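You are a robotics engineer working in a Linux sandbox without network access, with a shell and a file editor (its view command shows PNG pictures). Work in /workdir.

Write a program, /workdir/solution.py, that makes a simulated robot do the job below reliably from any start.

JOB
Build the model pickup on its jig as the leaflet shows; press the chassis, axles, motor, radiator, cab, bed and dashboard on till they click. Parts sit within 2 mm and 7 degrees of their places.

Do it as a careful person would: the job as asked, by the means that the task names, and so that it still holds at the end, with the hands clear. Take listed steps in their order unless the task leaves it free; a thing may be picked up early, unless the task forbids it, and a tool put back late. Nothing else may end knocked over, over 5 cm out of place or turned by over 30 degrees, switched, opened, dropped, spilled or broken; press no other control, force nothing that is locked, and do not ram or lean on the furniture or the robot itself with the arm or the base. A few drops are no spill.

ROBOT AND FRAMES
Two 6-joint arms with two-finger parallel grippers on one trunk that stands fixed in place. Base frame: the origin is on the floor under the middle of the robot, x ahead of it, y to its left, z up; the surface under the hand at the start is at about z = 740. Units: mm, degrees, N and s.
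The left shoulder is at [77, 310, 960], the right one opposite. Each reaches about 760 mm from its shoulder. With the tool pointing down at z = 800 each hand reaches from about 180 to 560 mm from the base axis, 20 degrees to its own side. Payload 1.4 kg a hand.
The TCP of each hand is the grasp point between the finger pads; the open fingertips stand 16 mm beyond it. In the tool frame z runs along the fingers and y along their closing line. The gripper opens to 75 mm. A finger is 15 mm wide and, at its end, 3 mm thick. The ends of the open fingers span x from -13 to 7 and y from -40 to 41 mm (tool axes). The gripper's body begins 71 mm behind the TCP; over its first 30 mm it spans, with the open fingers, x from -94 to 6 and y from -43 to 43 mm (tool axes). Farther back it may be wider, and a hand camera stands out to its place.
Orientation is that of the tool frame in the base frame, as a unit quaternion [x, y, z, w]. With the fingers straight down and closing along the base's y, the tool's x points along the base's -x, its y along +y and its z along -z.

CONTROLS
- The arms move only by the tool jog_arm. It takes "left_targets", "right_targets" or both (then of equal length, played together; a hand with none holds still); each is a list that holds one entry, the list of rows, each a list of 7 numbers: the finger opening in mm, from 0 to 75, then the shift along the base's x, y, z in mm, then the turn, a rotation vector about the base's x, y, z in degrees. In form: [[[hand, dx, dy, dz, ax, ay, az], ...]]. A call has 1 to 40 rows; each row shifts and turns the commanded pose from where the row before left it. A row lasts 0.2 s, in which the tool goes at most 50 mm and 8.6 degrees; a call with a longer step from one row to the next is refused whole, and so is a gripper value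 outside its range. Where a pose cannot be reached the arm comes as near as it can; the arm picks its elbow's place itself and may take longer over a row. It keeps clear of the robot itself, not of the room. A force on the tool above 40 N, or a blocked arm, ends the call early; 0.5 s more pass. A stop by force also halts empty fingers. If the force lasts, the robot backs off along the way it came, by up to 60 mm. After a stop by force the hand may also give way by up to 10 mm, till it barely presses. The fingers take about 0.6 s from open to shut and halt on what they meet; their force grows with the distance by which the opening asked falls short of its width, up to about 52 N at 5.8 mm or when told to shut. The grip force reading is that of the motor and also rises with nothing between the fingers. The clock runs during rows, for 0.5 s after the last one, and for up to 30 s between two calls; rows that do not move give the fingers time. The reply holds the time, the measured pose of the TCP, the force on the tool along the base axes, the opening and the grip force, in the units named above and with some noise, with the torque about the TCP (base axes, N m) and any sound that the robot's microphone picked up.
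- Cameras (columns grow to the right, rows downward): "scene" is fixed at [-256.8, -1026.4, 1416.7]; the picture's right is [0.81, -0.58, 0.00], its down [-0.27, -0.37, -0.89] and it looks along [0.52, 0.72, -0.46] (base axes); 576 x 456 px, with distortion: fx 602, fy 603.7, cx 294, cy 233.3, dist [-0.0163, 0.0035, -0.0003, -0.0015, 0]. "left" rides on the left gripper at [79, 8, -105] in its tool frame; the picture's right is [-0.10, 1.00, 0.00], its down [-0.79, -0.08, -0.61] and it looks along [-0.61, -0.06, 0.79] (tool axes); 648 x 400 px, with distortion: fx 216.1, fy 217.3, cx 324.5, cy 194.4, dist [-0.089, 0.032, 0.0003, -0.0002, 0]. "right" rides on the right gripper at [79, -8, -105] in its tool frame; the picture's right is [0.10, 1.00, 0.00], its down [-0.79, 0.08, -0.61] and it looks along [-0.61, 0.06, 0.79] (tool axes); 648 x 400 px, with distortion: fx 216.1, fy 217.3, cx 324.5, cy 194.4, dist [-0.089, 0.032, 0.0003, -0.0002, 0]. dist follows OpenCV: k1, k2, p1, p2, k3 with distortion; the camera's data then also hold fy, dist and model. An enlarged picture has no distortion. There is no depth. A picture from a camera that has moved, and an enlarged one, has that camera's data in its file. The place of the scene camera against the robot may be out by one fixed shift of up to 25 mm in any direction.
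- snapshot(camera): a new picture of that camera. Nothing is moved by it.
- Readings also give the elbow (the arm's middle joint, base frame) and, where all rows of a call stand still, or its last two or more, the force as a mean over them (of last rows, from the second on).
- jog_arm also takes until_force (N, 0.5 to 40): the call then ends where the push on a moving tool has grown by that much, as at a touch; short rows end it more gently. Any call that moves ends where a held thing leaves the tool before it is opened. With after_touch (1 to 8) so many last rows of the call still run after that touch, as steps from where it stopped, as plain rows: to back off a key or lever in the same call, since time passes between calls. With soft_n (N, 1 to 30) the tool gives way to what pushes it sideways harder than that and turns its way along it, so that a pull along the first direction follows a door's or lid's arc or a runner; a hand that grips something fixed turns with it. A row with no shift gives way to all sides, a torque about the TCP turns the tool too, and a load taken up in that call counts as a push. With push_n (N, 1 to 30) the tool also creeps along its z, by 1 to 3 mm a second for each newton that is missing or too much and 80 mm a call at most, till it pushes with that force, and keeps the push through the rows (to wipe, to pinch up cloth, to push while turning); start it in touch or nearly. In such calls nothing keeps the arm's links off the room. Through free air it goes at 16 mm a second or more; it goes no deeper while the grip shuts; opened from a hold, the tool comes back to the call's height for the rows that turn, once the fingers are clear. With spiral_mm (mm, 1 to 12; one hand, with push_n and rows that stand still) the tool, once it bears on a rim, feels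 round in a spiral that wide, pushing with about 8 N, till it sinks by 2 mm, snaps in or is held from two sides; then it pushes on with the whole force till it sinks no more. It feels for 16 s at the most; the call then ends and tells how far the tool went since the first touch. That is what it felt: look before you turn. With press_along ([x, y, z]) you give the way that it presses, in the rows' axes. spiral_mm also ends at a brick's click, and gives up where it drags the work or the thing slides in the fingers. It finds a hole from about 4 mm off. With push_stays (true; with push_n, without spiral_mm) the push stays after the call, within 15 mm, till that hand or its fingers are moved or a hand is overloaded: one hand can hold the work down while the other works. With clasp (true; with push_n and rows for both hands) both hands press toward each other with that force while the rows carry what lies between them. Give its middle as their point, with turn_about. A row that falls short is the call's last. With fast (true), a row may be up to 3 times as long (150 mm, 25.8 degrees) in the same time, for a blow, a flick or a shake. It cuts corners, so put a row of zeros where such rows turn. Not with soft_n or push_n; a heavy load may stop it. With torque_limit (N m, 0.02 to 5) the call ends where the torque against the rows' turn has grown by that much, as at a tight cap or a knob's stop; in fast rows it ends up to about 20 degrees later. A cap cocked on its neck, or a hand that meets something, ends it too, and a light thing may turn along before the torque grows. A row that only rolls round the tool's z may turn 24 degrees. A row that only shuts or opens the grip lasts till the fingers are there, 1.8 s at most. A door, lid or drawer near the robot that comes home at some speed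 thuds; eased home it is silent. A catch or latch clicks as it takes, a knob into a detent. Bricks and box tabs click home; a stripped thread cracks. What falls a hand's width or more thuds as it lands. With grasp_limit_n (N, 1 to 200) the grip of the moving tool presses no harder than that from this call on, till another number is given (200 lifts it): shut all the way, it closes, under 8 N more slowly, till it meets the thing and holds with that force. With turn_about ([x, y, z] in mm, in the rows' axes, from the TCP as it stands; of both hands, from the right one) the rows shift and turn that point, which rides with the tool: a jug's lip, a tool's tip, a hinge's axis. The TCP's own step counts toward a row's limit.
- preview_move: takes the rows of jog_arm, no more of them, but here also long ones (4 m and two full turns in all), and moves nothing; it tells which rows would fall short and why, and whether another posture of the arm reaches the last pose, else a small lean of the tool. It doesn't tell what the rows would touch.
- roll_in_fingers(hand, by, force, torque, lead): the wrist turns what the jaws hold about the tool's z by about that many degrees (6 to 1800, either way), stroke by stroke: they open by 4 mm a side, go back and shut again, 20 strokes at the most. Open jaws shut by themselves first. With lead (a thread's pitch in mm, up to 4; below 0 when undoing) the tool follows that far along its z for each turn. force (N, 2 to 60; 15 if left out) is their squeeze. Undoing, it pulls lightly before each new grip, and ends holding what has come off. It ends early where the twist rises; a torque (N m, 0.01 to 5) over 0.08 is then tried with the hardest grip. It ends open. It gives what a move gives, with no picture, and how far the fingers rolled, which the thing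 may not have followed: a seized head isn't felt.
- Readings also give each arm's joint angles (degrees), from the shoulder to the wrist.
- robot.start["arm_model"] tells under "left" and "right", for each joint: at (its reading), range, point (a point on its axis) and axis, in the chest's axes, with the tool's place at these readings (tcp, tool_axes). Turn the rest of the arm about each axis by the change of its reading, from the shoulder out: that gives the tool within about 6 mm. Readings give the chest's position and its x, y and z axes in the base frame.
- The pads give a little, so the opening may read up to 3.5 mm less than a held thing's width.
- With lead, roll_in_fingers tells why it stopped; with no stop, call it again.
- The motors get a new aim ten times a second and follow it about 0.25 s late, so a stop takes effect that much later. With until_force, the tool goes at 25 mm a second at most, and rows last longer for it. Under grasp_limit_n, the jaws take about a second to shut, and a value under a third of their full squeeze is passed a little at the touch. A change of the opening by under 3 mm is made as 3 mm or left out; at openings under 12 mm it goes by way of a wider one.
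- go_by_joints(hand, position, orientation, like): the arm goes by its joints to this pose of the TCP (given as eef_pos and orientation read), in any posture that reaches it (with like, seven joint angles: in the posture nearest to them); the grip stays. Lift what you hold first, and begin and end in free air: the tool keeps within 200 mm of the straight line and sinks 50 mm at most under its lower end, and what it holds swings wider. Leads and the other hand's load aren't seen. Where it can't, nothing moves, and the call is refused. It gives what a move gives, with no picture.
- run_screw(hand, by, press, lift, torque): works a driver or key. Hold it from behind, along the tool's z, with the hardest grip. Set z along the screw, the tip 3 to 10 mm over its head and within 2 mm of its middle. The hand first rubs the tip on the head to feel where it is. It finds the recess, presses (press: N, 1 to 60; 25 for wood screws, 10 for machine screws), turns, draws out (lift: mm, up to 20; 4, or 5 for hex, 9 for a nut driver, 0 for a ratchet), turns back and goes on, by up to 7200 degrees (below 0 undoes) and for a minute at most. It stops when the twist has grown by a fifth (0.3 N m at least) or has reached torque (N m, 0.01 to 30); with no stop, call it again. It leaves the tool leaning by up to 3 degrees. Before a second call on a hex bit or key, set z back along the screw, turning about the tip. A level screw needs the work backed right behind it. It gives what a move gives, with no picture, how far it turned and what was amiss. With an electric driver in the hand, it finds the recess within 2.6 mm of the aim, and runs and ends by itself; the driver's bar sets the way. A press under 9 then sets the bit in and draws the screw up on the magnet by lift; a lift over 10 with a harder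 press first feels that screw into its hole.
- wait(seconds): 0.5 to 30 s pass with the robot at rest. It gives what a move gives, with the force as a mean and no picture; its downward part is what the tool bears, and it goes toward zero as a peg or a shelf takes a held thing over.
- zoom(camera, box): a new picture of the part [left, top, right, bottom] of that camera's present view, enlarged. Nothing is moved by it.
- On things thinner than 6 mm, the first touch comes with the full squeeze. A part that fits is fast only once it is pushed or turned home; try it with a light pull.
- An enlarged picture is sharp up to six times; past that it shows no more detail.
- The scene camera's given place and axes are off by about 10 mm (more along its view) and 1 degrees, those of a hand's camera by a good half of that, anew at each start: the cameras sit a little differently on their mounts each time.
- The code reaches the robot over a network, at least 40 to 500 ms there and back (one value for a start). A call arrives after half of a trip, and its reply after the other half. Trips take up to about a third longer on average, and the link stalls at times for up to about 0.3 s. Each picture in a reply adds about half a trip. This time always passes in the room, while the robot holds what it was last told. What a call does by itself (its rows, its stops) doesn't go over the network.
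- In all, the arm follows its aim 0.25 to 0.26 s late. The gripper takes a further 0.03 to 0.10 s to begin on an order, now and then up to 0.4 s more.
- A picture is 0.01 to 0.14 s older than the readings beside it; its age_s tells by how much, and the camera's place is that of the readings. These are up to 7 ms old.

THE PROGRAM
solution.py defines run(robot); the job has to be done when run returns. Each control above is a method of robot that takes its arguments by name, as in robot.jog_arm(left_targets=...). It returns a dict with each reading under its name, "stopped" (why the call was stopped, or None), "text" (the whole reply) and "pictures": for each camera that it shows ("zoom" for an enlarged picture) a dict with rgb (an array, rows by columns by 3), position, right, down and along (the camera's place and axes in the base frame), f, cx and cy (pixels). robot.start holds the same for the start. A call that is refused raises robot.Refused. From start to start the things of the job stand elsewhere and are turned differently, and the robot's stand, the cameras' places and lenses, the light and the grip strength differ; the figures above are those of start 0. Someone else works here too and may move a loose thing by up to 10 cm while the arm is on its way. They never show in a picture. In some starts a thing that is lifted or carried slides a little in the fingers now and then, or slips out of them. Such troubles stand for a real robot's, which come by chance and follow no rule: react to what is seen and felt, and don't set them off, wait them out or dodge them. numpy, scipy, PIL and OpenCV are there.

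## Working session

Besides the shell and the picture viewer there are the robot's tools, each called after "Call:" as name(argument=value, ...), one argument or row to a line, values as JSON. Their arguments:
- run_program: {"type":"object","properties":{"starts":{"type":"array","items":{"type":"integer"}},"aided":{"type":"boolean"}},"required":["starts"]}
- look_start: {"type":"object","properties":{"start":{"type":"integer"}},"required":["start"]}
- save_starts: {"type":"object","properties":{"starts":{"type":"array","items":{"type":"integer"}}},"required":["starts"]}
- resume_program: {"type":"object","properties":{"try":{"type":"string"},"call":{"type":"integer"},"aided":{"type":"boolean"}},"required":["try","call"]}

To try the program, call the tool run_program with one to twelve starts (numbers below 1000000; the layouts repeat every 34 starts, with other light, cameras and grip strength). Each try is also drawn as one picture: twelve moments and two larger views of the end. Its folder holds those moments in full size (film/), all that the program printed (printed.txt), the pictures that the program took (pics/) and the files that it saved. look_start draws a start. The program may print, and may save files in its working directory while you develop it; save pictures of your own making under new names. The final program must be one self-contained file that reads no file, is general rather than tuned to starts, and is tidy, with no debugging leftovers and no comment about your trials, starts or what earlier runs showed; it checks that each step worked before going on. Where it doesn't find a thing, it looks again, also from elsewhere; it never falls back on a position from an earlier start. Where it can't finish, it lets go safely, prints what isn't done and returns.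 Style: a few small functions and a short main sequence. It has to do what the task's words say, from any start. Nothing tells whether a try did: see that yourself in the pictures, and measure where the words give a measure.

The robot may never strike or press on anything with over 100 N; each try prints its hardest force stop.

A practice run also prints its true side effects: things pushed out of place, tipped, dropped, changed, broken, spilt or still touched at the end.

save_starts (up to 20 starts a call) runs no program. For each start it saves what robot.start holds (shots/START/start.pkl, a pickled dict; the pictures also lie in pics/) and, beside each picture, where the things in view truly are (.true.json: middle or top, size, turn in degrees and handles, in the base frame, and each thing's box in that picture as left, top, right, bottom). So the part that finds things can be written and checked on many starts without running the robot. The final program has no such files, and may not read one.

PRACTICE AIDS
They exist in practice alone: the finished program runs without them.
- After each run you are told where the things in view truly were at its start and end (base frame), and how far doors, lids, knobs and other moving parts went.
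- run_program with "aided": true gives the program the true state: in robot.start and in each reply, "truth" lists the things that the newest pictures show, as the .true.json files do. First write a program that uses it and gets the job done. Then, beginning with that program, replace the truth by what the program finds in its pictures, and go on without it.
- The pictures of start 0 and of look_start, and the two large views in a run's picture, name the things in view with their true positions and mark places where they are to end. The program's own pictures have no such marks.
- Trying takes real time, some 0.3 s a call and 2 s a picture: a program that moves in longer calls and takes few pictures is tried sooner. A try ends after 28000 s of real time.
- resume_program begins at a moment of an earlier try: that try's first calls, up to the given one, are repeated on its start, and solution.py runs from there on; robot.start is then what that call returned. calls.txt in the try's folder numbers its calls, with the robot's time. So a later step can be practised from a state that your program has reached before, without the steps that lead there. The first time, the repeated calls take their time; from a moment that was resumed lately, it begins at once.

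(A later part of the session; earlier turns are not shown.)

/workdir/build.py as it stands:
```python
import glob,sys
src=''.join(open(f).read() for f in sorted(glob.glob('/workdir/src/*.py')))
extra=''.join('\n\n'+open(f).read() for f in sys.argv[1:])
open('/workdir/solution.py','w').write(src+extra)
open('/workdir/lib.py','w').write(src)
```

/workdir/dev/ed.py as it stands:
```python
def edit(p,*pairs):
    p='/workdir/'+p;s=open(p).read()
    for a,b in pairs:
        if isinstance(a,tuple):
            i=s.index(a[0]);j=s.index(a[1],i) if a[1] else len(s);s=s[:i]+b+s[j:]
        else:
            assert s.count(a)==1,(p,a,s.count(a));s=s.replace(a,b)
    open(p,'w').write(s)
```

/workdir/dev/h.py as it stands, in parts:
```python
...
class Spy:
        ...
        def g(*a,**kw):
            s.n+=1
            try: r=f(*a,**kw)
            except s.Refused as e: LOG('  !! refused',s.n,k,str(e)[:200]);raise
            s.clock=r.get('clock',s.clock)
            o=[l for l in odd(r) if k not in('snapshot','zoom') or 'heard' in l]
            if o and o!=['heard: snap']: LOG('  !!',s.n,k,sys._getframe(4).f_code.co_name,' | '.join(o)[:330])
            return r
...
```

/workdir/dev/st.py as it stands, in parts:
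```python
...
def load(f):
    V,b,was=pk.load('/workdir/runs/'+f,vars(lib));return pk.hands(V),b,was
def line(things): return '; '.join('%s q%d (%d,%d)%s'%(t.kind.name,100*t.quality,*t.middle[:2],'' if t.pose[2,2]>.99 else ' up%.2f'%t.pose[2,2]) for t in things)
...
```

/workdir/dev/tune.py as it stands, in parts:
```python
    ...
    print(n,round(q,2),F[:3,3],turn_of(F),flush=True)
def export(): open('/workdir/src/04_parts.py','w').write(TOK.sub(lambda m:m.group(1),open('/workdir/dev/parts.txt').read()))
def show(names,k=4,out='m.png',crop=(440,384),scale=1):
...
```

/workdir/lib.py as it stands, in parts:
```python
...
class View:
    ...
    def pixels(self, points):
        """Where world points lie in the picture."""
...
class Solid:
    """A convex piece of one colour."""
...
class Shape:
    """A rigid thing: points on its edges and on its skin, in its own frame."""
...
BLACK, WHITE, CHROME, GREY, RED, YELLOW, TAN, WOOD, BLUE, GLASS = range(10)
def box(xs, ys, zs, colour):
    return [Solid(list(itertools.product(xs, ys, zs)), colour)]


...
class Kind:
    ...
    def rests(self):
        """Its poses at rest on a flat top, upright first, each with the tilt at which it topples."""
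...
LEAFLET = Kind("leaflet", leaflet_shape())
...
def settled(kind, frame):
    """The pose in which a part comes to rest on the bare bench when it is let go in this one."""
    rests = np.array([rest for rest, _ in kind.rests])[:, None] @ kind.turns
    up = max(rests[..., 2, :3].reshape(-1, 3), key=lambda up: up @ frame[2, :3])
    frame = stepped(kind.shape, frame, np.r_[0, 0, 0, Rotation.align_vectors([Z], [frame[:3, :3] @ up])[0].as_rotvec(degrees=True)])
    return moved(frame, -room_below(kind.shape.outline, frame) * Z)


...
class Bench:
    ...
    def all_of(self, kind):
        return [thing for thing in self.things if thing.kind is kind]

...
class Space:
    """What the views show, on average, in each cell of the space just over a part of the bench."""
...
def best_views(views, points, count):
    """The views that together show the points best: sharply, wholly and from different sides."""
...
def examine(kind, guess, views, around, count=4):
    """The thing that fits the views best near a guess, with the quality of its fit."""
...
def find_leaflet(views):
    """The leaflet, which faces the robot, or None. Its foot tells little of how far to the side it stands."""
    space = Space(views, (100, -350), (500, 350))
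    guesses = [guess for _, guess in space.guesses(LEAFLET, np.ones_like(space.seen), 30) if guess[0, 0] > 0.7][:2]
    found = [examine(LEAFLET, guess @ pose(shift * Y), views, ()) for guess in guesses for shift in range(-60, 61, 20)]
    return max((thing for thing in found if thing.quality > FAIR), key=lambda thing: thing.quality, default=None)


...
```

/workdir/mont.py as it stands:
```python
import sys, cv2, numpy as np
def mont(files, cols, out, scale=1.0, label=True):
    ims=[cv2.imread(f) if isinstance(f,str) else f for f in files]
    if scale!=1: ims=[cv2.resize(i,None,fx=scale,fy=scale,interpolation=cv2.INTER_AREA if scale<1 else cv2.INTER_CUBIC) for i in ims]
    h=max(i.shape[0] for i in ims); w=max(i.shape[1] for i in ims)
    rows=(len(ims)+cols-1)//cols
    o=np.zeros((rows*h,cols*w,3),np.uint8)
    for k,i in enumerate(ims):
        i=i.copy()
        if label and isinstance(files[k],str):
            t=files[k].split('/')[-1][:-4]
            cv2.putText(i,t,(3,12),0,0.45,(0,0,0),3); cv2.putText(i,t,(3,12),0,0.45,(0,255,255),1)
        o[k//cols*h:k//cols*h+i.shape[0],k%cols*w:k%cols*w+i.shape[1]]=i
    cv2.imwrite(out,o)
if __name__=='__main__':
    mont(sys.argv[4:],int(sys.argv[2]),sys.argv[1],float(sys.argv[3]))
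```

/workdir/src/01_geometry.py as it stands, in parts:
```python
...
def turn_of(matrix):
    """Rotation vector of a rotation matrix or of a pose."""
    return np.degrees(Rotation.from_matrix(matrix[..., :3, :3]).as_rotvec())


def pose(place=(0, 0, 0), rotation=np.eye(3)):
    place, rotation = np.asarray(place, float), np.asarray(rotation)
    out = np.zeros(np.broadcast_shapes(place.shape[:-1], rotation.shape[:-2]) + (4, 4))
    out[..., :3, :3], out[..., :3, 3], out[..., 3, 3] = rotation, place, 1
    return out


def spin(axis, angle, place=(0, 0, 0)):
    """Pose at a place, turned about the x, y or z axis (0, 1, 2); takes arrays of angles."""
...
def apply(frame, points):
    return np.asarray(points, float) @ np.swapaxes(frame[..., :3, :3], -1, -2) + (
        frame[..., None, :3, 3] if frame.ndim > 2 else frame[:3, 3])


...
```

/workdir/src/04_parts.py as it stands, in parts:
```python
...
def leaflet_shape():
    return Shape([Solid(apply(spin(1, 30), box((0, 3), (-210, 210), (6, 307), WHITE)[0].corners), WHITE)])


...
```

```bash
cd /workdir && export OMP_NUM_THREADS=1 OPENBLAS_NUM_THREADS=1; cat > /tmp/s.py <<'E'
import sys;sys.path[:0]=['/workdir','/workdir/dev']
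from pw import *
for r in sys.argv[1:]:
    views=pk.load('/workdir/runs/%s/bearings.pkl'%r,vars(lib))
    space = Space(views, (100, -350), (500, 350))
    guesses = [guess for _, guess in space.guesses(LEAFLET, np.ones_like(space.seen), 30) if guess[0, 0] > 0.7][:2]
    print(r,[g[:3,3] for g in guesses])
    found = [examine(LEAFLET, guess @ pose(shift * Y), views, ()) for guess in guesses for shift in range(-60, 61, 20)]
    found.sort(key=lambda t:-t.quality)
    print('  ',*['%s q%.2f'%(t.pose[:3,3],t.quality) for t in found[:5]])
    best=found[0];t=time.time()
    again=[examine(LEAFLET,settled(LEAFLET,best.pose)@pose(s*X),views,()) for s in(-9,-6,-3,0,3)]
    print('  ',*['%s q%.2f'%(t.pose[:3,3],t.quality) for t in again],'%.1fs'%(time.time()-t),LEAFLET.rests[0][0][:3,3],settled(LEAFLET,best.pose)[:3,3])
E
(python /tmp/s.py 051_start70 044_start41 > /tmp/a.txt 2>&1 & python /tmp/s.py 045_start45 051_start83 > /tmp/b.txt 2>&1; wait); cat /tmp/a.txt /tmp/b.txt; cat src/06_fitting.py | sed -n 60,132p
```

```text
051_start70 [array([334.5,  34. ,  -3.7]), array([336.5,  56. ,  -3.7])]
   [331.7  -0.   -1.2] q0.31 [331.7  -0.   -1.2] q0.31 [331.7  -0.1  -1.2] q0.31 [331.7  -0.1  -1.2] q0.31 [331.9  -0.   -1.4] q0.30
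   [331.6  -0.1  -1.2] q0.31 [331.6  -0.1  -1.2] q0.31 [331.7  -0.1  -1.2] q0.31 [331.7  -0.1  -1.2] q0.31 [331.7  -0.1  -1.2] q0.31 0.3s [-79.5  -0.   -3.7] [331.9   0.5  -3.7]
044_start41 [array([336.5,  34. ,  -3.7]), array([336.6,  -2.1,  -3.7])]
   [333.   -0.6  -2.7] q0.19 [333.2  -0.9  -2.8] q0.19 [332.6  -0.9  -2.5] q0.19 [336.1  -8.4  -4.1] q0.16 [337.1 -16.1  -4.4] q0.16
   [333.   -0.7  -2.7] q0.19 [333.   -0.7  -2.7] q0.19 [333.1  -0.8  -2.8] q0.19 [333.2  -0.8  -2.8] q0.19 [333.3  -0.8  -2.8] q0.19 0.3s [-79.5  -0.   -3.7] [332.9  -0.4  -3.7]
045_start45 [array([334.5,  36. ,  -3.7]), array([340.6,  10.1,  -3.7])]
   [331.1   0.5  -1.1] q0.39 [331.1   0.4  -1.1] q0.39 [331.1   0.4  -1.1] q0.39 [331.1   0.3  -1.1] q0.39 [331.1   0.3  -1.1] q0.39
   [331.1   0.3  -1.1] q0.39 [331.1   0.3  -1.1] q0.39 [331.1   0.3  -1.1] q0.39 [331.1   0.3  -1.1] q0.39 [331.1   0.3  -1.1] q0.39 0.3s [-79.5  -0.   -3.7] [331.1   0.7  -3.7]
051_start83 [array([334.5,  34. ,  -3.7]), array([334.5,  64. ,  -3.7])]
   [330.9   0.1  -0.2] q0.54 [330.9   0.1  -0.3] q0.54 [330.9   0.2  -0.3] q0.54 [330.8   0.1  -0.2] q0.54 [335.9  13.7  -5.2] q0.42
   [330.9   0.1  -0.3] q0.54 [330.9   0.1  -0.3] q0.54 [330.9   0.1  -0.3] q0.54 [330.9   0.1  -0.3] q0.54 [330.9   0.1  -0.3] q0.54 0.3s [-79.5  -0.   -3.7] [330.8   0.2  -3.7]
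    pixels = view.pixels(points)
    per_across, per_along = view.pixels(points + across) - pixels, view.pixels(points + np.cross(ways, across)) - pixels
    scale = np.median(norm(per_across, axis=1))
    offsets = np.arange(-round(reach / step) - 1, round(reach / step) + 2) * step
    image = tones(view) if step * scale < 1.5 else cv2.GaussianBlur(tones(view), (0, 0), 0.5 * step * scale)
    line = pixels[:, None] + per_across[:, None] * offsets[:, None]
    lanes = [sample(image, line + per_along[:, None] * k * max(0.5, 1.5 / scale)) for k in (-1, 0, 1)]
    slope = norm(sum(lane[:, 2:] - lane[:, :-2] for lane in lanes), axis=2) / 6 * max(1, 1 / (step * scale))
    wobble = norm((lanes[0] - lanes[2])[:, 1:-1], axis=2) / 3
    floor = cv2.blur(slope, (2 * round(max(0.8, 5 / scale) / step) + 1, 1))
    clear = np.maximum(slope - 0.8 * floor - 0.5 * wobble, 0) * view.inside(line[:, 1:-1])
    weight = np.minimum(edges[:, 3], 1.5) * norm(np.cross(along, ways), axis=1)
    lever = points - apply(frame, shape.middle)
    return weight, np.c_[across, np.radians(np.cross(lever, across))], clear / (clear + 0.04)


def gather_profiles(shape, frame, views, around, reach, step, most):
    return map(np.concatenate, zip(*(edge_profiles(shape, frame, view, around, reach, step, most) for view in views)))


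def stepped(shape, frame, step):
    """The pose after a step about the shape's middle."""
    return moved(frame @ pose(shape.middle), step) @ pose(-shape.middle)


def search_edges(shape, frame, views, spread, around):
    """The pose within the spread (a covariance) at which the shape's edges best meet those of the pictures."""
    sigma = np.sqrt(np.diag(spread))
    reach = min(2.5 * np.hypot(sigma[:3].max(), np.radians(sigma[3:].max()) * shape.radius), 12) + 0.5
    step = max(reach / 30, 0.15)
    weight, jacobian, clear = gather_profiles(shape, frame, views, around, reach, step, 500 // len(views) + 60)
    if len(weight) < 10:
        return frame
    rng, root = np.random.default_rng(0), np.linalg.cholesky(spread)
    start = np.arange(len(weight)) * (clear.shape[1] + 2)
    best = np.zeros((1, 6))
    for width, count in ((1, 1500), (0.35, 700), (0.15, 500), (0.06, 400)):
        blurred = cv2.GaussianBlur(cv2.dilate(clear, np.ones((1, 2 * round(width * reach / step / 14) + 1))), (0, 0),
                                   0.5 + width * reach / step / 20, sigmaY=1e-3)
        table = np.pad(blurred - blurred.mean(1, keepdims=True), ((0, 0), (1, 1))).ravel()
        tries = np.r_[best, best[rng.integers(len(best), size=count)] + width * rng.normal(size=(count, 6))]
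        offsets = np.rint((tries @ (jacobian @ root / step).T).clip(-clear.shape[1] // 2, clear.shape[1] // 2 + 1)).astype(int)
        score = table[offsets + start + clear.shape[1] // 2 + 1] @ weight / weight.sum() - 0.002 * (tries ** 2).sum(1)
        best = tries[np.argsort(-score)[:12]]
    return stepped(shape, frame, root @ best[0])


def settle_edges(shape, frame, views, guess, spread, around):
    """Least squares on the nearest edges. Gives the pose, its covariance and the share of the edges that
    were found, which is not a number if too few of them are in sight."""
    scale = max(view.focal[0] / norm(view.camera[:3, 3] - frame[:3, 3]) for view in views)
    step, prior = max(0.1, 0.5 / scale), np.linalg.inv(spread)
    weight, jacobian, clear = gather_profiles(shape, frame, views, around, 14 * step, step, 500)
    if weight.sum() < 25:
        return frame, spread, np.nan
    offsets, change = np.arange(-14, 15) * step, np.zeros(6)
    off_guess = step_to(guess @ pose(shape.middle), frame @ pose(shape.middle))
    for width in np.array([5, 5, 4, 4, 3, 3, 2.5, 2.5, 2.5, 2.5]) * step:
        near = clear ** 2 * np.exp(-0.5 * ((offsets - (jacobian @ change)[:, None]) / width) ** 2)
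        found, trust = near @ offsets / (near.sum(1) + 1e-9), weight * near.max(1) / (4 * step) ** 2
        information = jacobian.T @ (jacobian * trust[:, None]) + prior
        change = np.linalg.solve(information, jacobian.T @ (trust * found) - prior @ off_guess)
    return stepped(shape, frame, change), np.linalg.inv(information), weight @ np.sqrt(near.max(1)) / weight.sum()


def fit(shape, guess, views, spread, around=()):
    frame = search_edges(shape, guess, views, spread, around)
    frame = settle_edges(shape, frame, views, guess, spread, around)[0]
    return settle_edges(shape, frame, views, guess, spread, around)


def doubt(*sigmas):
    return np.diag(np.square(sigmas, dtype=float))
```

```bash
cd /workdir && export OMP_NUM_THREADS=1 OPENBLAS_NUM_THREADS=1; cat > /tmp/s.py <<'E'
import sys;sys.path[:0]=['/workdir','/workdir/dev']
from pw import *
from mont import mont
ims=[]
for r in('83','84'):
  views,b,was=pk.load('/workdir/runs/051_start%s/stock001.pkl'%r,vars(lib));L=b.all_of(LEAFLET)[0]
  for P in([333,205,5],[333,-205,5]):
    pts=np.array(P)+15*np.array([X,Y,-X,-Y,0*X])
    for v in (best_views(views,pts,3)+[None]*4)[:3]:
        if v is None: ims.append(np.zeros((400,400,3),np.uint8));continue
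        c=v.pixels(pts[-1:])[0];r=max(np.ptp(v.pixels(pts),axis=0).max()*1.0,10)
        M=np.array([[200/r,0,200-c[0]*200/r],[0,200/r,200-c[1]*200/r]]);im=cv2.warpAffine(v.rgb[...,::-1].copy(),M,(400,400),flags=cv2.INTER_CUBIC)
        s=np.sign(P[1])
        for x,z,col in((331,0,(0,255,0)),(326,0,(0,0,255)),(334.2,5.2,(255,0,0)),(336,0,(0,255,255))):
            q=v.pixels(np.array([[x,s*210,z],[x,s*200,z]]))@M[:,:2].T+M[:,2];cv2.line(im,*[tuple(p.round().astype(int).tolist()) for p in q],col,1,cv2.LINE_AA)
        cv2.putText(im,str(v.camera[:3,3].round()),(3,14),0,.5,(0,255,255),1);ims.append(im)
mont(ims,4,'/workdir/m.png')
E
python /tmp/s.py
```

```text
(no output)
```

View /workdir/m.png

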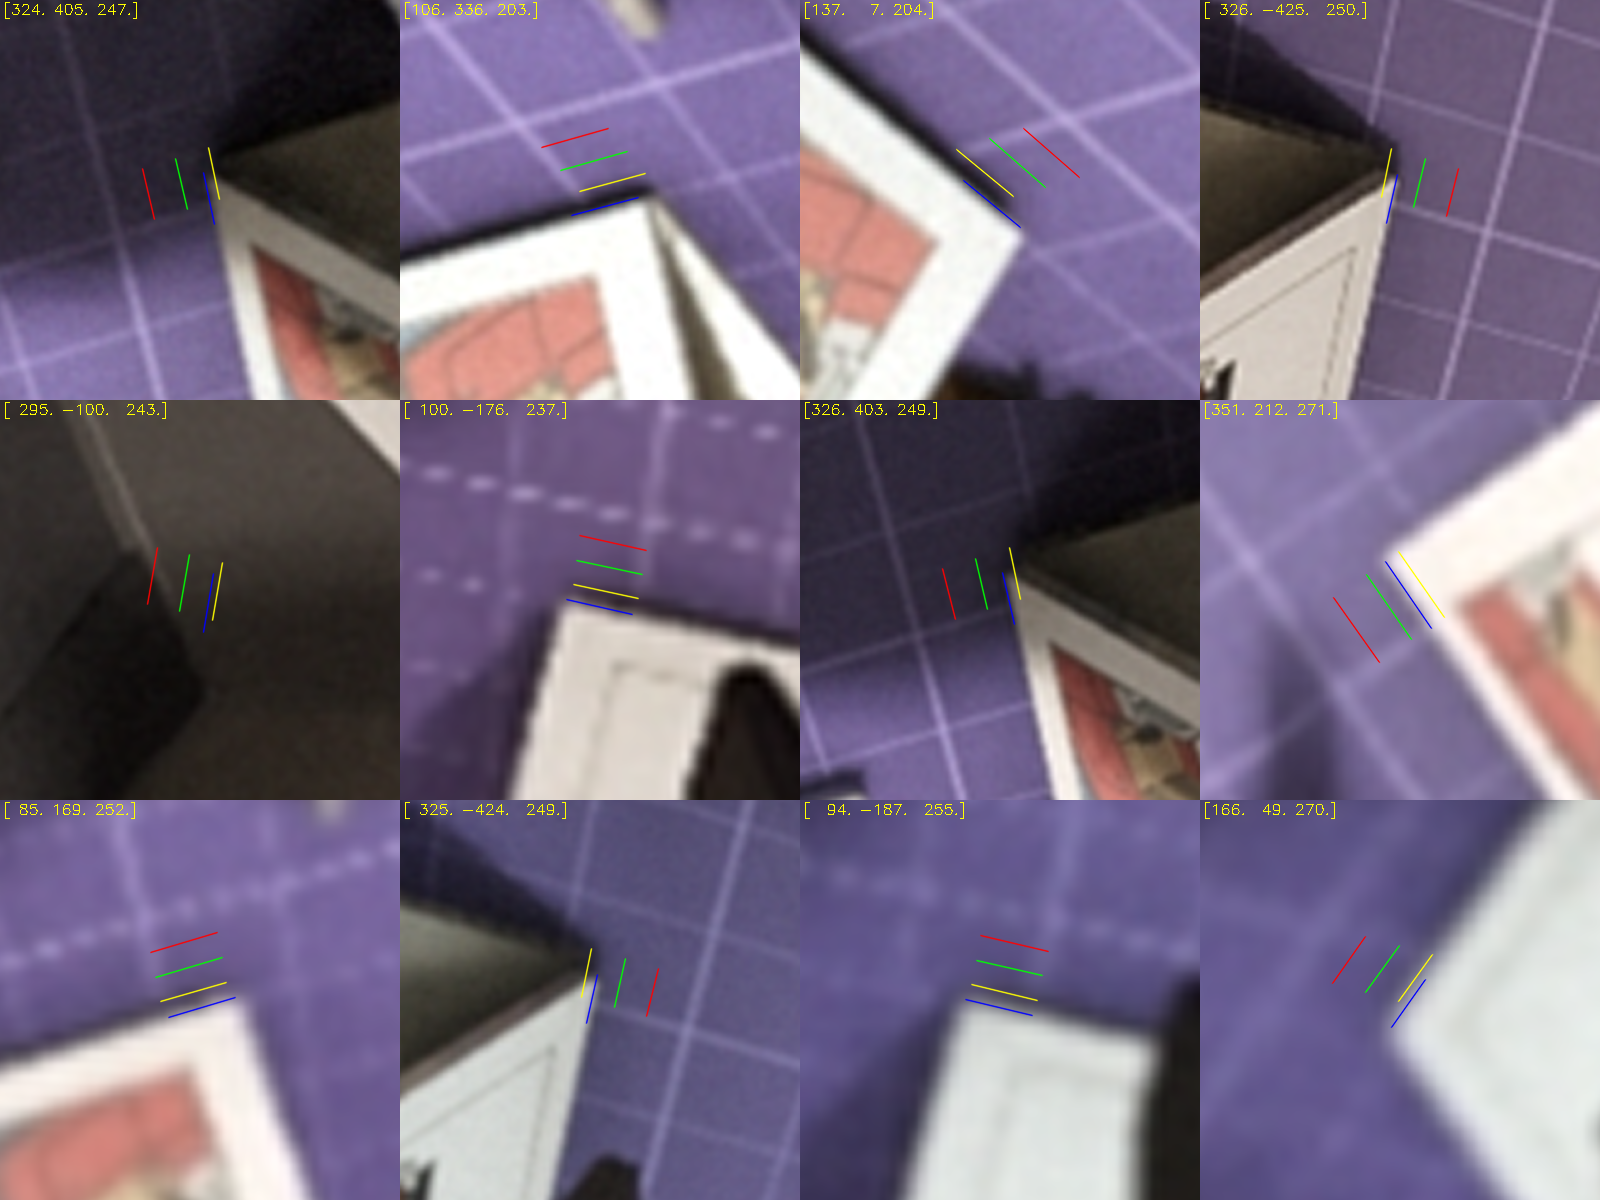

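```bash
cd /workdir && export OMP_NUM_THREADS=1 OPENBLAS_NUM_THREADS=1; cat dev/pk.py | head -30; cat > /tmp/e.py <<'E'
import sys;sys.path.insert(0,'/workdir/dev')
from ed import edit
edit('src/04_parts.py',("""    return Shape([Solid(apply(spin(1, 30), box((0, 3), (-210, 210), (6, 307), WHITE)[0].corners), WHITE)])
""","""    board = Solid(apply(spin(1, 30), box((0, 3), (-210, 210), (6, 307), WHITE)[0].corners), WHITE)
    return Shape([board, *box((9, 11), (-20, 20), (0, 2), WHITE)])
"""))
E
python /tmp/e.py; python build.py dev/h.py; cat > /tmp/s.py <<'E'
import sys;sys.path[:0]=['/workdir','/workdir/dev']
from pw import *
for r in sys.argv[1:]:
    views=pk.load('/workdir/runs/%s/bearings.pkl'%r,vars(lib));lib.FAIR=0
    t=find_leaflet(views);print(r,t.pose[:3,3],turn_of(t.pose),'%.2f'%t.quality)
E
(python /tmp/s.py 051_start70 044_start41 049_start47 051_start69 > /tmp/a.txt 2>&1 & python /tmp/s.py 045_start45 051_start83 044_start36 051_start77 > /tmp/b.txt 2>&1; wait); cat /tmp/a.txt /tmp/b.txt
```

```text
import pickle
G={}
def make(name): return G[name].__new__(G[name])
class P(pickle.Pickler):
    def persistent_id(s,o):
        n=type(o).__name__
        if n=='Kind': return 'kind:'+o.name
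        if n in('Spy','Robot'): return 'robot'
    def reducer_override(s,o):
        n=type(o).__name__
        if n in('Thing','Slot','Arm','Calibration','Bench','Move','View'):
            d={k:v for k,v in o.__dict__.items() if k not in('tones','odds')}
            if n=='View': d['hand']=[];d['hand_']=[(float(2*sh.solids[0].corners[:,1].min()),f) for sh,f in o.hand]
            if n=='Arm': d['reply']={k:v for k,v in o.reply.items() if k!='pictures'}
            return make,(n,),d
        return NotImplemented
def save(name,o):
    with open(name,'wb') as f: P(f).dump(o)
def load(name,g,robot=None):
    G.update(g)
    class U(pickle.Unpickler):
        def persistent_load(s,i): return robot if i=='robot' else [k for k in G.values() if type(k).__name__=='Kind' and k.name==i[5:]][0]
    return U(open(name,'rb')).load()
def hands(views):
    for v in views: v.hand=[(G['jaws_shape'](round(g)),f) for g,f in v.hand_]
    return views
051_start70 [330.5  -0.4   0.4] [-0.1  0.   0.3] 0.29
044_start41 [330.2   0.2   0.2] [ 0.  0. -0.] 0.19
049_start47 [330.6  -0.2   0.2] [0.1 0.  0.1] 0.27
051_start69 [330.3   0.1   0.1] [-0.  0.  0.] 0.32
045_start45 [330.3   0.2   0.5] [-0.1  0.  -0.1] 0.39
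051_start83 [330.2   0.1   0.8] [0. 0. 0.] 0.54
044_start36 [330.3   0.1   0.2] [0.1 0.  0.1] 0.22
051_start77 [330.7  -0.1   0.5] [ 0.1 -0.1  0.1] 0.55
```

```bash
cd /workdir && wc -l src/*.py solution.py && cat dev/arg.json && ls runs | tail -8
```

```text
   128 src/01_geometry.py
   173 src/02_views.py
   192 src/03_shapes.py
   125 src/04_parts.py
   292 src/05_arm.py
   132 src/06_fitting.py
   122 src/07_kinds.py
   248 src/08_bench.py
   276 src/09_finding.py
    92 src/09b_tumbled.py
    86 src/10_survey.py
   306 src/11_planning.py
   532 src/12_handling.py
  2872 solution.py
  5576 total
{"bad":6}
049_start85
050_start50
051_start69
051_start70
051_start77
051_start82
051_start83
051_start84
```

```bash
cd /workdir && cat src/09_finding.py
```

```text
# ---------------------------------------------------------------- finding things

# Mean and spread of log(red / green), log(blue / green) and log(green), each against the mat's.
PAINTS = np.array([(-0.11, -0.37, -0.7, 0.05, 0.10, 0.55), (-0.11, -0.40, 0.7, 0.05, 0.07, 0.30), (-0.09, -0.33, 0.2, 0.06, 0.16, 0.60),
                   (-0.12, -0.36, 0.4, 0.05, 0.09, 0.55), (1.00, -0.45, -0.7, 0.45, 0.28, 0.70), (0.12, -1.40, 0.0, 0.13, 0.45, 0.80),
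                   (0.15, -0.85, 0.1, 0.09, 0.17, 0.65), (0.02, -0.65, 0.2, 0.10, 0.14, 0.80), (-0.5, -0.08, 0.2, 0.15, 0.11, 0.60),
                   (-0.23, -0.30, 0.1, 0.08, 0.13, 0.45)], np.float32)
MAT_TONES = np.array([(0, 0, 0, 0.035, 0.07, 0.25), (0.02, 0.06, -0.5, 0.04, 0.08, 0.3)], np.float32)
LIT_TABLE, ANY_TABLE = np.array([(-0.02, -0.62, 0.6, 0.05, 0.09, 0.3), (-0.02, -0.68, 0.6, 0.09, 0.08, 0.6)], np.float32)
EDGE_WAYS = np.r_[spin(2, np.arange(8) * 22.5)[:, :3, 0], [Z]]
CELL, LEVEL = 2, 3
RIMS = (-X, 0, 0), (Y, MAT_HALF_WIDTH, 0), (-Y, MAT_HALF_WIDTH, 0), (-X, TABLE_RIM, -MAT_THICKNESS)


def paint_odds(view, ways, pixels=..., paints=PAINTS, table=LIT_TABLE):
    """For pixels that look along these ways, and each paint: how much more they look like that paint than like
    the bare bench (0 to 255); last, how much they look like the bare bench."""
    behind = view.camera[:3, 3] - ways * (view.camera[2, 3] / np.minimum(ways[..., 2:], -1e-3))
    red, green, blue = np.moveaxis(np.log(cv2.GaussianBlur(view.rgb, (0, 0), 0.7)[pixels].astype(np.float32) + 4) - view.mat, -1, 0)
    hues = red - green, blue - green, green
    *paints, lit, shaded, wood = (np.exp(-0.5 * sum(((hue - mean) / spread) ** 2 for hue, mean, spread in zip(hues, row, row[3:])))
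                                  for row in (*paints, *MAT_TONES, table))
    bare = 3 * ((lit + shaded) * on_mat(behind, 4) + wood * ~on_mat(behind, -4))
    return 255 * np.stack([paint / (paint + bare * (k != WOOD) + 0.05) for k, paint in enumerate(paints)] + [bare / (bare + 0.1)], -1)


def edges_in(view):
    """For each pixel of a straightened view: its ray, how clear an edge it lies on (0 to 1), and the direction across that."""
    rows, columns = np.indices(view.size[::-1], np.float32)
    rays = unit(np.dstack([(np.dstack([columns, rows]) - view.centre) / view.focal, 1 + 0 * rows])).astype(np.float32)
    dx, dy = (cv2.Sobel(tones(view), -1, *order, scale=1 / 8) for order in ((1, 0), (0, 1)))
    xx, yy, xy = ((a * b).sum(2) for a, b in ((dx, dx), (dy, dy), (dx, dy)))
    strength = np.sqrt(xx + yy)
    strength = np.maximum(strength - 0.6 * cv2.blur(strength, (9, 9)) - 0.015, 0)
    return rays, strength / (strength + 0.04), np.arctan2(2 * xy, xx - yy) / 2


def clues(view):
    """The paints' odds and the strength of edges along each of the edge ways, as planes of a picture, all
    weighed by how well the pixels see the bench; last, that weight."""
    rays, strength, angle = edges_in(view)
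    down = -rays @ view.camera[2, :3].astype(np.float32)
    weight = np.clip((down - 0.4) / 0.35, 0, 1) * down * np.float32(view.focal[0] / view.camera[2, 3])
    weight *= cv2.erode(view.shown, np.ones((7, 7)))
    across = unit(np.cross(rays, np.dstack([-np.sin(angle), np.cos(angle), 0 * angle])))
    ways = (EDGE_WAYS @ view.camera[:3, :3]).T.astype(np.float32)
    match = np.maximum(1 - (across @ ways) ** 2 / (0.16 * (1.02 - (rays @ ways) ** 2)), 0)
    width = 2 * round(1.2 * view.focal[0] / view.camera[2, 3]) + 1
    edges = cv2.dilate(match * 255 * strength[..., None], cv2.getStructuringElement(cv2.MORPH_ELLIPSE, (width, width)))
    return np.dstack([paint_odds(view, rays @ view.camera[:3, :3].T), edges, 1 + 0 * down]) * weight[..., None]


class Space:
    """What the views show, on average, in each cell of the space just over a part of the bench."""

    def __init__(self, views, low, high):
        self.low, size = np.array(low, float), tuple(np.subtract(high, low).astype(int) // CELL)
        self.places = np.dstack(np.meshgrid(*(start + CELL * np.arange(count) for start, count in zip(low, size))))
        heights = np.arange(-MAT_THICKNESS, 49, LEVEL)
        sums = np.zeros((len(heights), size[1], size[0], len(PAINTS) + len(EDGE_WAYS) + 2), np.float32)
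        for view in map(View.straightened, views):
            planes, lens = clues(view), view.lens @ inv(view.camera)[:3]
            for total, z in zip(sums, heights):
                warp = lens @ np.array([[CELL, 0, low[0]], [0, CELL, low[1]], [0, 0, z], [0, 0, 1]])
                total += cv2.warpPerspective(planes, warp, size, flags=cv2.INTER_LINEAR | cv2.WARP_INVERSE_MAP)
        means = np.moveaxis(np.array([(total[..., :-1] / (total[..., -1:] + 0.1)).astype(np.uint8) for total in sums]), -1, 1)
        self.ground, steps = ground(self.places), MAT_THICKNESS // LEVEL
        self.cells = np.ascontiguousarray(np.where(self.ground == 0, means[steps:], means[:-steps]))
        self.seen = (sums[steps, ..., -1] > 0.3) & (self.places[..., 0] > -TABLE_RIM - 12)

    def beside(self, things, margin):
        """The cells that lie by a margin outside of the things' footprints."""
        covered = np.zeros(self.seen.shape, np.uint8)
        for thing in things:
            cv2.fillConvexPoly(covered, np.rint((thing.footprint - self.low) / CELL).astype(np.int32), 1)
        return cv2.distanceTransform(1 - covered, cv2.DIST_L2, 3) > margin / CELL

    def unexplained(self, things):
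        """The cells in or near which there is something other than the things."""
        bare = cv2.erode(self.cells[1:5, len(PAINTS)].min(0), np.ones((3, 3))) > 150
        return self.seen & ~bare & self.beside(things, 4)

    def match(self, marks, yaws, cells):
        """The mean of the planes at the marks (x, y, z, plane), turned by the yaws and set at the cells."""
        turns, which = np.unique(yaws, return_inverse=True)
        dx, dy, level = np.moveaxis(np.rint(apply(spin(2, turns), marks[:, :3]) / (CELL, CELL, LEVEL)), -1, 0)
        first = len(PAINTS) + 1
        planes = np.where((marks[:, 3] >= first) & (marks[:, 3] < first + 8),
                          first + np.rint(marks[:, 3] - first + turns[:, None] / 22.5) % 8, marks[:, 3])
        offsets = (np.stack([level, planes, dy, dx], -1) @ self.cells.strides).astype(np.int32)
        total = np.zeros(np.broadcast_shapes(which.shape, cells.shape), np.int16)
        for offset in offsets.T:
            total += self.cells.take(offset[which] + cells, mode="clip")
        return total / np.float32(255 * len(marks))

    def scores(self, kind, rest, wanted):
        """For the wanted cells, how well a kind of thing in one of its rests fits there, and at which yaw."""
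        frame, marks = kind.rests[rest][0], pattern(kind, rest)
        alike = np.sum((frame @ kind.turns)[:, 2, :3] @ frame[2, :3] > 0.99)
        yaws = np.linspace(0, 360 / alike, int(np.clip(1.6 * kind.shape.radius, 36, 120) / alike) + 2)[:-1, None]
        cells = np.flatnonzero(wanted).astype(np.int32)[None]
        for every, keep in ((12, 40000), (4, 6000), (1, 6000)):
            on_edges, on_skin, beside = (self.match(some[every // 2::every], yaws, cells) for some in marks)
            score = (on_edges + 0.5 * (on_skin - beside)).ravel()
            best = np.argpartition(-score, min(keep, len(score) - 1))[:keep]
            yaws, cells = (np.broadcast_to(values, on_edges.shape).ravel()[best] for values in (yaws, cells))
        order = np.argsort(score[best])
        found = np.zeros((2, wanted.size))
        found[:, cells[order]] = score[best][order], yaws[order]
        return found.reshape(2, *wanted.shape)

    def guesses(self, kind, wanted, count):
        """The most likely poses of a kind of thing with its middle over the wanted cells."""
        width = 2 * int(kind.shape.radius / CELL / 2) + 1
        wanted = wanted & (cv2.dilate(self.cells[1:8, main_paint(kind)].max(0), np.ones((width, width))) > 60)
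        found = []
        for rest, (frame, _) in enumerate(kind.rests if wanted.any() else ()):
            score, yaw = self.scores(kind, rest, wanted)
            found += [(score[at] + 0.03 * (rest == 0), spin(2, yaw[at], (*self.places[at], self.ground[at])) @ frame)
                      for at in map(tuple, np.argwhere((score > 0.25) & (score >= cv2.dilate(score, np.ones((9, 9))))))]
        return sorted(found, key=lambda guess: -guess[0])[:count]


def spread_out(rows, weights, count):
    """So many of the rows, drawn evenly by their weights."""
    sums = np.cumsum(weights, dtype=float)
    return rows[np.searchsorted(sums, (np.arange(count) + 0.5) / count * sums[-1])]


@lru_cache(None)
def pattern(kind, rest):
    """Marks (x, y, z, plane) for a thing at rest as seen from above: on its edges, on its skin, and beside it."""
    shape, frame = kind.shape, kind.rests[rest][0]
    ways = np.r_[[Z], (spin(2, np.arange(15, 360, 60)) @ spin(1, 30))[:, :3, 2]]
    eyes = apply(inv(frame), 1000 * ways)
    edges = np.vstack([shape.seen_edges(eye) for eye in eyes])
    along, places = edges[:, 4:7] @ frame[:3, :3].T, apply(frame, edges[:, :3])
    upright = abs(along[:, 2]) > 0.85
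    way = np.where(upright, 8, np.degrees(np.arctan2(along[:, 1], along[:, 0])) / 22.5 % 8 * 0.999)
    weights = edges[:, 3] * np.where(upright, 0.5, abs(along[:, 2]) < 0.45) * (places[:, 2] < 48)
    on_edges = spread_out(np.c_[places, len(PAINTS) + 1 + way], weights, 80)
    skins = [shape.seen_paint(eye, frame[2, :3], 3) for eye in eyes]
    weights = np.concatenate([skin[:, 3:6] @ unit(eye) for skin, eye in zip(skins, eyes)]).clip(0)
    skin = np.vstack(skins)
    places = apply(frame, skin[:, :3])
    on_skin = spread_out(np.c_[places, skin[:, 7]], weights * (places[:, 2] < 48), 50)
    beside = np.repeat(on_edges[:, :3], 8, 0) + 5 * np.tile(spin(2, np.arange(0, 360, 45))[:, :3, 0], (len(on_edges), 1))
    covered = np.mean([shape.hides(apply(inv(frame), beside - 100 * way), eye) for way, eye in zip(ways, eyes)], 0)
    paint = np.bincount(on_skin[:, 3].astype(int)).argmax()
    return on_edges, on_skin, spread_out(np.c_[beside, np.full(len(beside), paint)], (covered < 0.3) * (1 - covered), 40)


def main_paint(kind):
    return np.bincount(pattern(kind, 0)[1][:, 3].astype(int)).argmax()


def best_views(views, points, count):
    """The views that together show the points best: sharply, wholly and from different sides."""
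    middle = points.mean(0)
    ways = np.array([view.camera[:3, 3] - middle for view in views]).reshape(-1, 3)
    worth = np.array([view.focal[0] * view.inside(view.pixels(points)).mean() ** 3 for view in views]) / norm(ways, axis=1)
    worth = np.sqrt(worth) * np.clip(unit(ways)[:, 2] - 0.2, 0.01, 0.5)
    checked, chosen = np.zeros(len(views), bool), []
    while len(chosen) < count and worth.max(initial=0) > 0.02:
        k = worth.argmax()
        if checked[k]:
            chosen.append(views[k])
            worth *= 1 - np.exp(12 * (unit(ways) @ unit(ways[k]) - 1))
        else:
            worth[k] *= in_sight(views[k], points, ()).mean() ** 3
            checked[k] = True
    return chosen


def paint_support(shape, frame, views, around):
    """How well the pictures' colours agree with those of the shape, from 0 to 1."""
    total = np.array([0, 1e-6])
    for view in views:
        eye = apply(inv(frame), view.camera[:3, 3])
        skin = shape.seen_paint(eye, frame[2, :3], len(shape.skin) // 400 + 1)
        skin = skin[in_sight(view, apply(frame, skin[:, :3]), around)]
        points, weight = apply(frame, skin[:, :3]), (skin[:, 3:6] * unit(eye - skin[:, :3])).sum(1)
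        odds = paint_odds(view, points - view.camera[:3, 3], tuple(np.rint(view.pixels(points)).astype(int).T[::-1]))
        total += weight @ odds[np.arange(len(skin)), skin[:, 7].astype(int)] / 255, weight.sum()
    return total[0] / total[1]


def askew(kind, frame):
    """Whether a pose is none in which a kind of thing lies flat on the bench."""
    step = step_to(settled(kind, frame), frame)
    return max(step[2], norm(step[3:])) > 5


def distinct(kind, frames):
    """The poses without those that are much like an earlier one."""
    found = []
    for frame in frames:
        if all(norm(step_to(other @ kind.turns, frame) * np.repeat([1, 0.3], 3), axis=1).min() > 4 for other in found):
            found.append(frame)
    return found


def ways_to_lie(kind, frame):
    """A pose, and the same tipped over the mat's rim or the table's edge if it is near them; each with its doubt."""
    shape, found = kind.shape, []
    if askew(kind, frame):
        return [(frame, doubt(1.5, 1.5, 1.5, *[100 / shape.radius] * 3))]
    middle, corners = apply(frame, shape.middle), apply(frame, shape.outline)
    for outward, rim, height in RIMS:
        beyond = corners @ outward - rim
        if beyond.min() < 4 and middle @ outward - rim > -6:
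            for tilt in (0, 11, 22):
                tipped = stepped(shape, frame, np.r_[0, 0, 0, tilt * np.cross(Z, outward)])
                lowest = (apply(tipped, shape.outline)[:, 2].min() + MAT_THICKNESS) if tilt and not height else 0
                found.append((moved(tipped, -lowest * Z), doubt(2.5, 2.5, 2.5, 5, 5, 6)))
    loose = np.clip(shape.radius / 25, 1.5, 6)
    spread = doubt(loose, loose, 2 if kind is WHEEL else 0.6, *np.minimum((1, 1, 5), np.array((50, 50, 200)) / shape.radius))
    return found or [(frame, spread)]


def examine(kind, guess, views, around, count=4):
    """The thing that fits the views best near a guess, with the quality of its fit."""
    shape, fits = kind.shape, []
    points = Thing(kind, guess).samples
    views = best_views(views, points[points[:, 2] < 120], count)
    for start, spread in ways_to_lie(kind, guess) if views else ():
        frame, _, support = fit(shape, start, views, spread, around)
        fits.append(Thing(kind, frame, np.nan_to_num(support) + 0.3 * (paint_support(shape, frame, views, around) - 0.6)))
    return max(fits, key=lambda thing: thing.quality, default=Thing(kind, guess))


def clash(first, second):
    """Whether two things cannot both be there."""
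    (low, high), (other_low, other_high) = first.heights, second.heights
    if {first.kind, second.kind} == {WHEEL, RACK} or low > other_high or other_low > high:
        return False
    shared = cv2.intersectConvexConvex(first.footprint, second.footprint)[0]
    return shared > 0.25 * min(cv2.contourArea(first.footprint), cv2.contourArea(second.footprint))


def choose(candidates, missing):
    """The candidates that together explain the pictures best, with no more of a kind than are missing."""
    candidates = [thing for thing in candidates if thing.quality > FAIR]
    if not candidates:
        return []
    rows = [[thing.kind is kind for thing in candidates] for kind in missing]
    rows += [[thing in pair for thing in candidates] for pair in itertools.combinations(candidates, 2) if clash(*pair)]
    most = [*missing.values(), *[1] * (len(rows) - len(missing))]
    gains = np.array([thing.evidence for thing in candidates])
    taken = milp(-gains, integrality=1, bounds=(0, 1), constraints=(np.array(rows, float), 0, most)).x
    return [thing for thing, share in zip(candidates, taken) if share > 0.5]


def find_things(space, views, missing, known):
    """Finds things, so many of each kind as are missing, beside those that are known. Gives them, and as
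    suspects the other candidates for which there is room, best first."""
    candidates, found = [], []
    for _ in range(3):
        there = known + found
        for kind, count in missing.items():
            wanted = space.unexplained([thing for thing in there if (thing.kind, kind) != (RACK, WHEEL)]) if kind.grips else space.seen
            for _, guess in space.guesses(kind, wanted, count + 2):
                candidate = examine(kind, guess, views, [(thing.kind.shape, thing.pose) for thing in there])
                if not any(clash(candidate, thing) for thing in known):
                    candidates.append(candidate)
        found = choose(candidates, missing)
        if sum(thing.quality > GOOD for thing in found) == sum(missing.values()):
            break
    suspects = []
    for candidate in sorted(candidates, key=lambda thing: -thing.quality):
        rivals = found + [suspect for suspect in suspects if suspect.kind is candidate.kind]
        if candidate.quality > 0.28 and not any(clash(candidate, thing) for thing in rivals):
            suspects.append(candidate)
    return found, suspects
```

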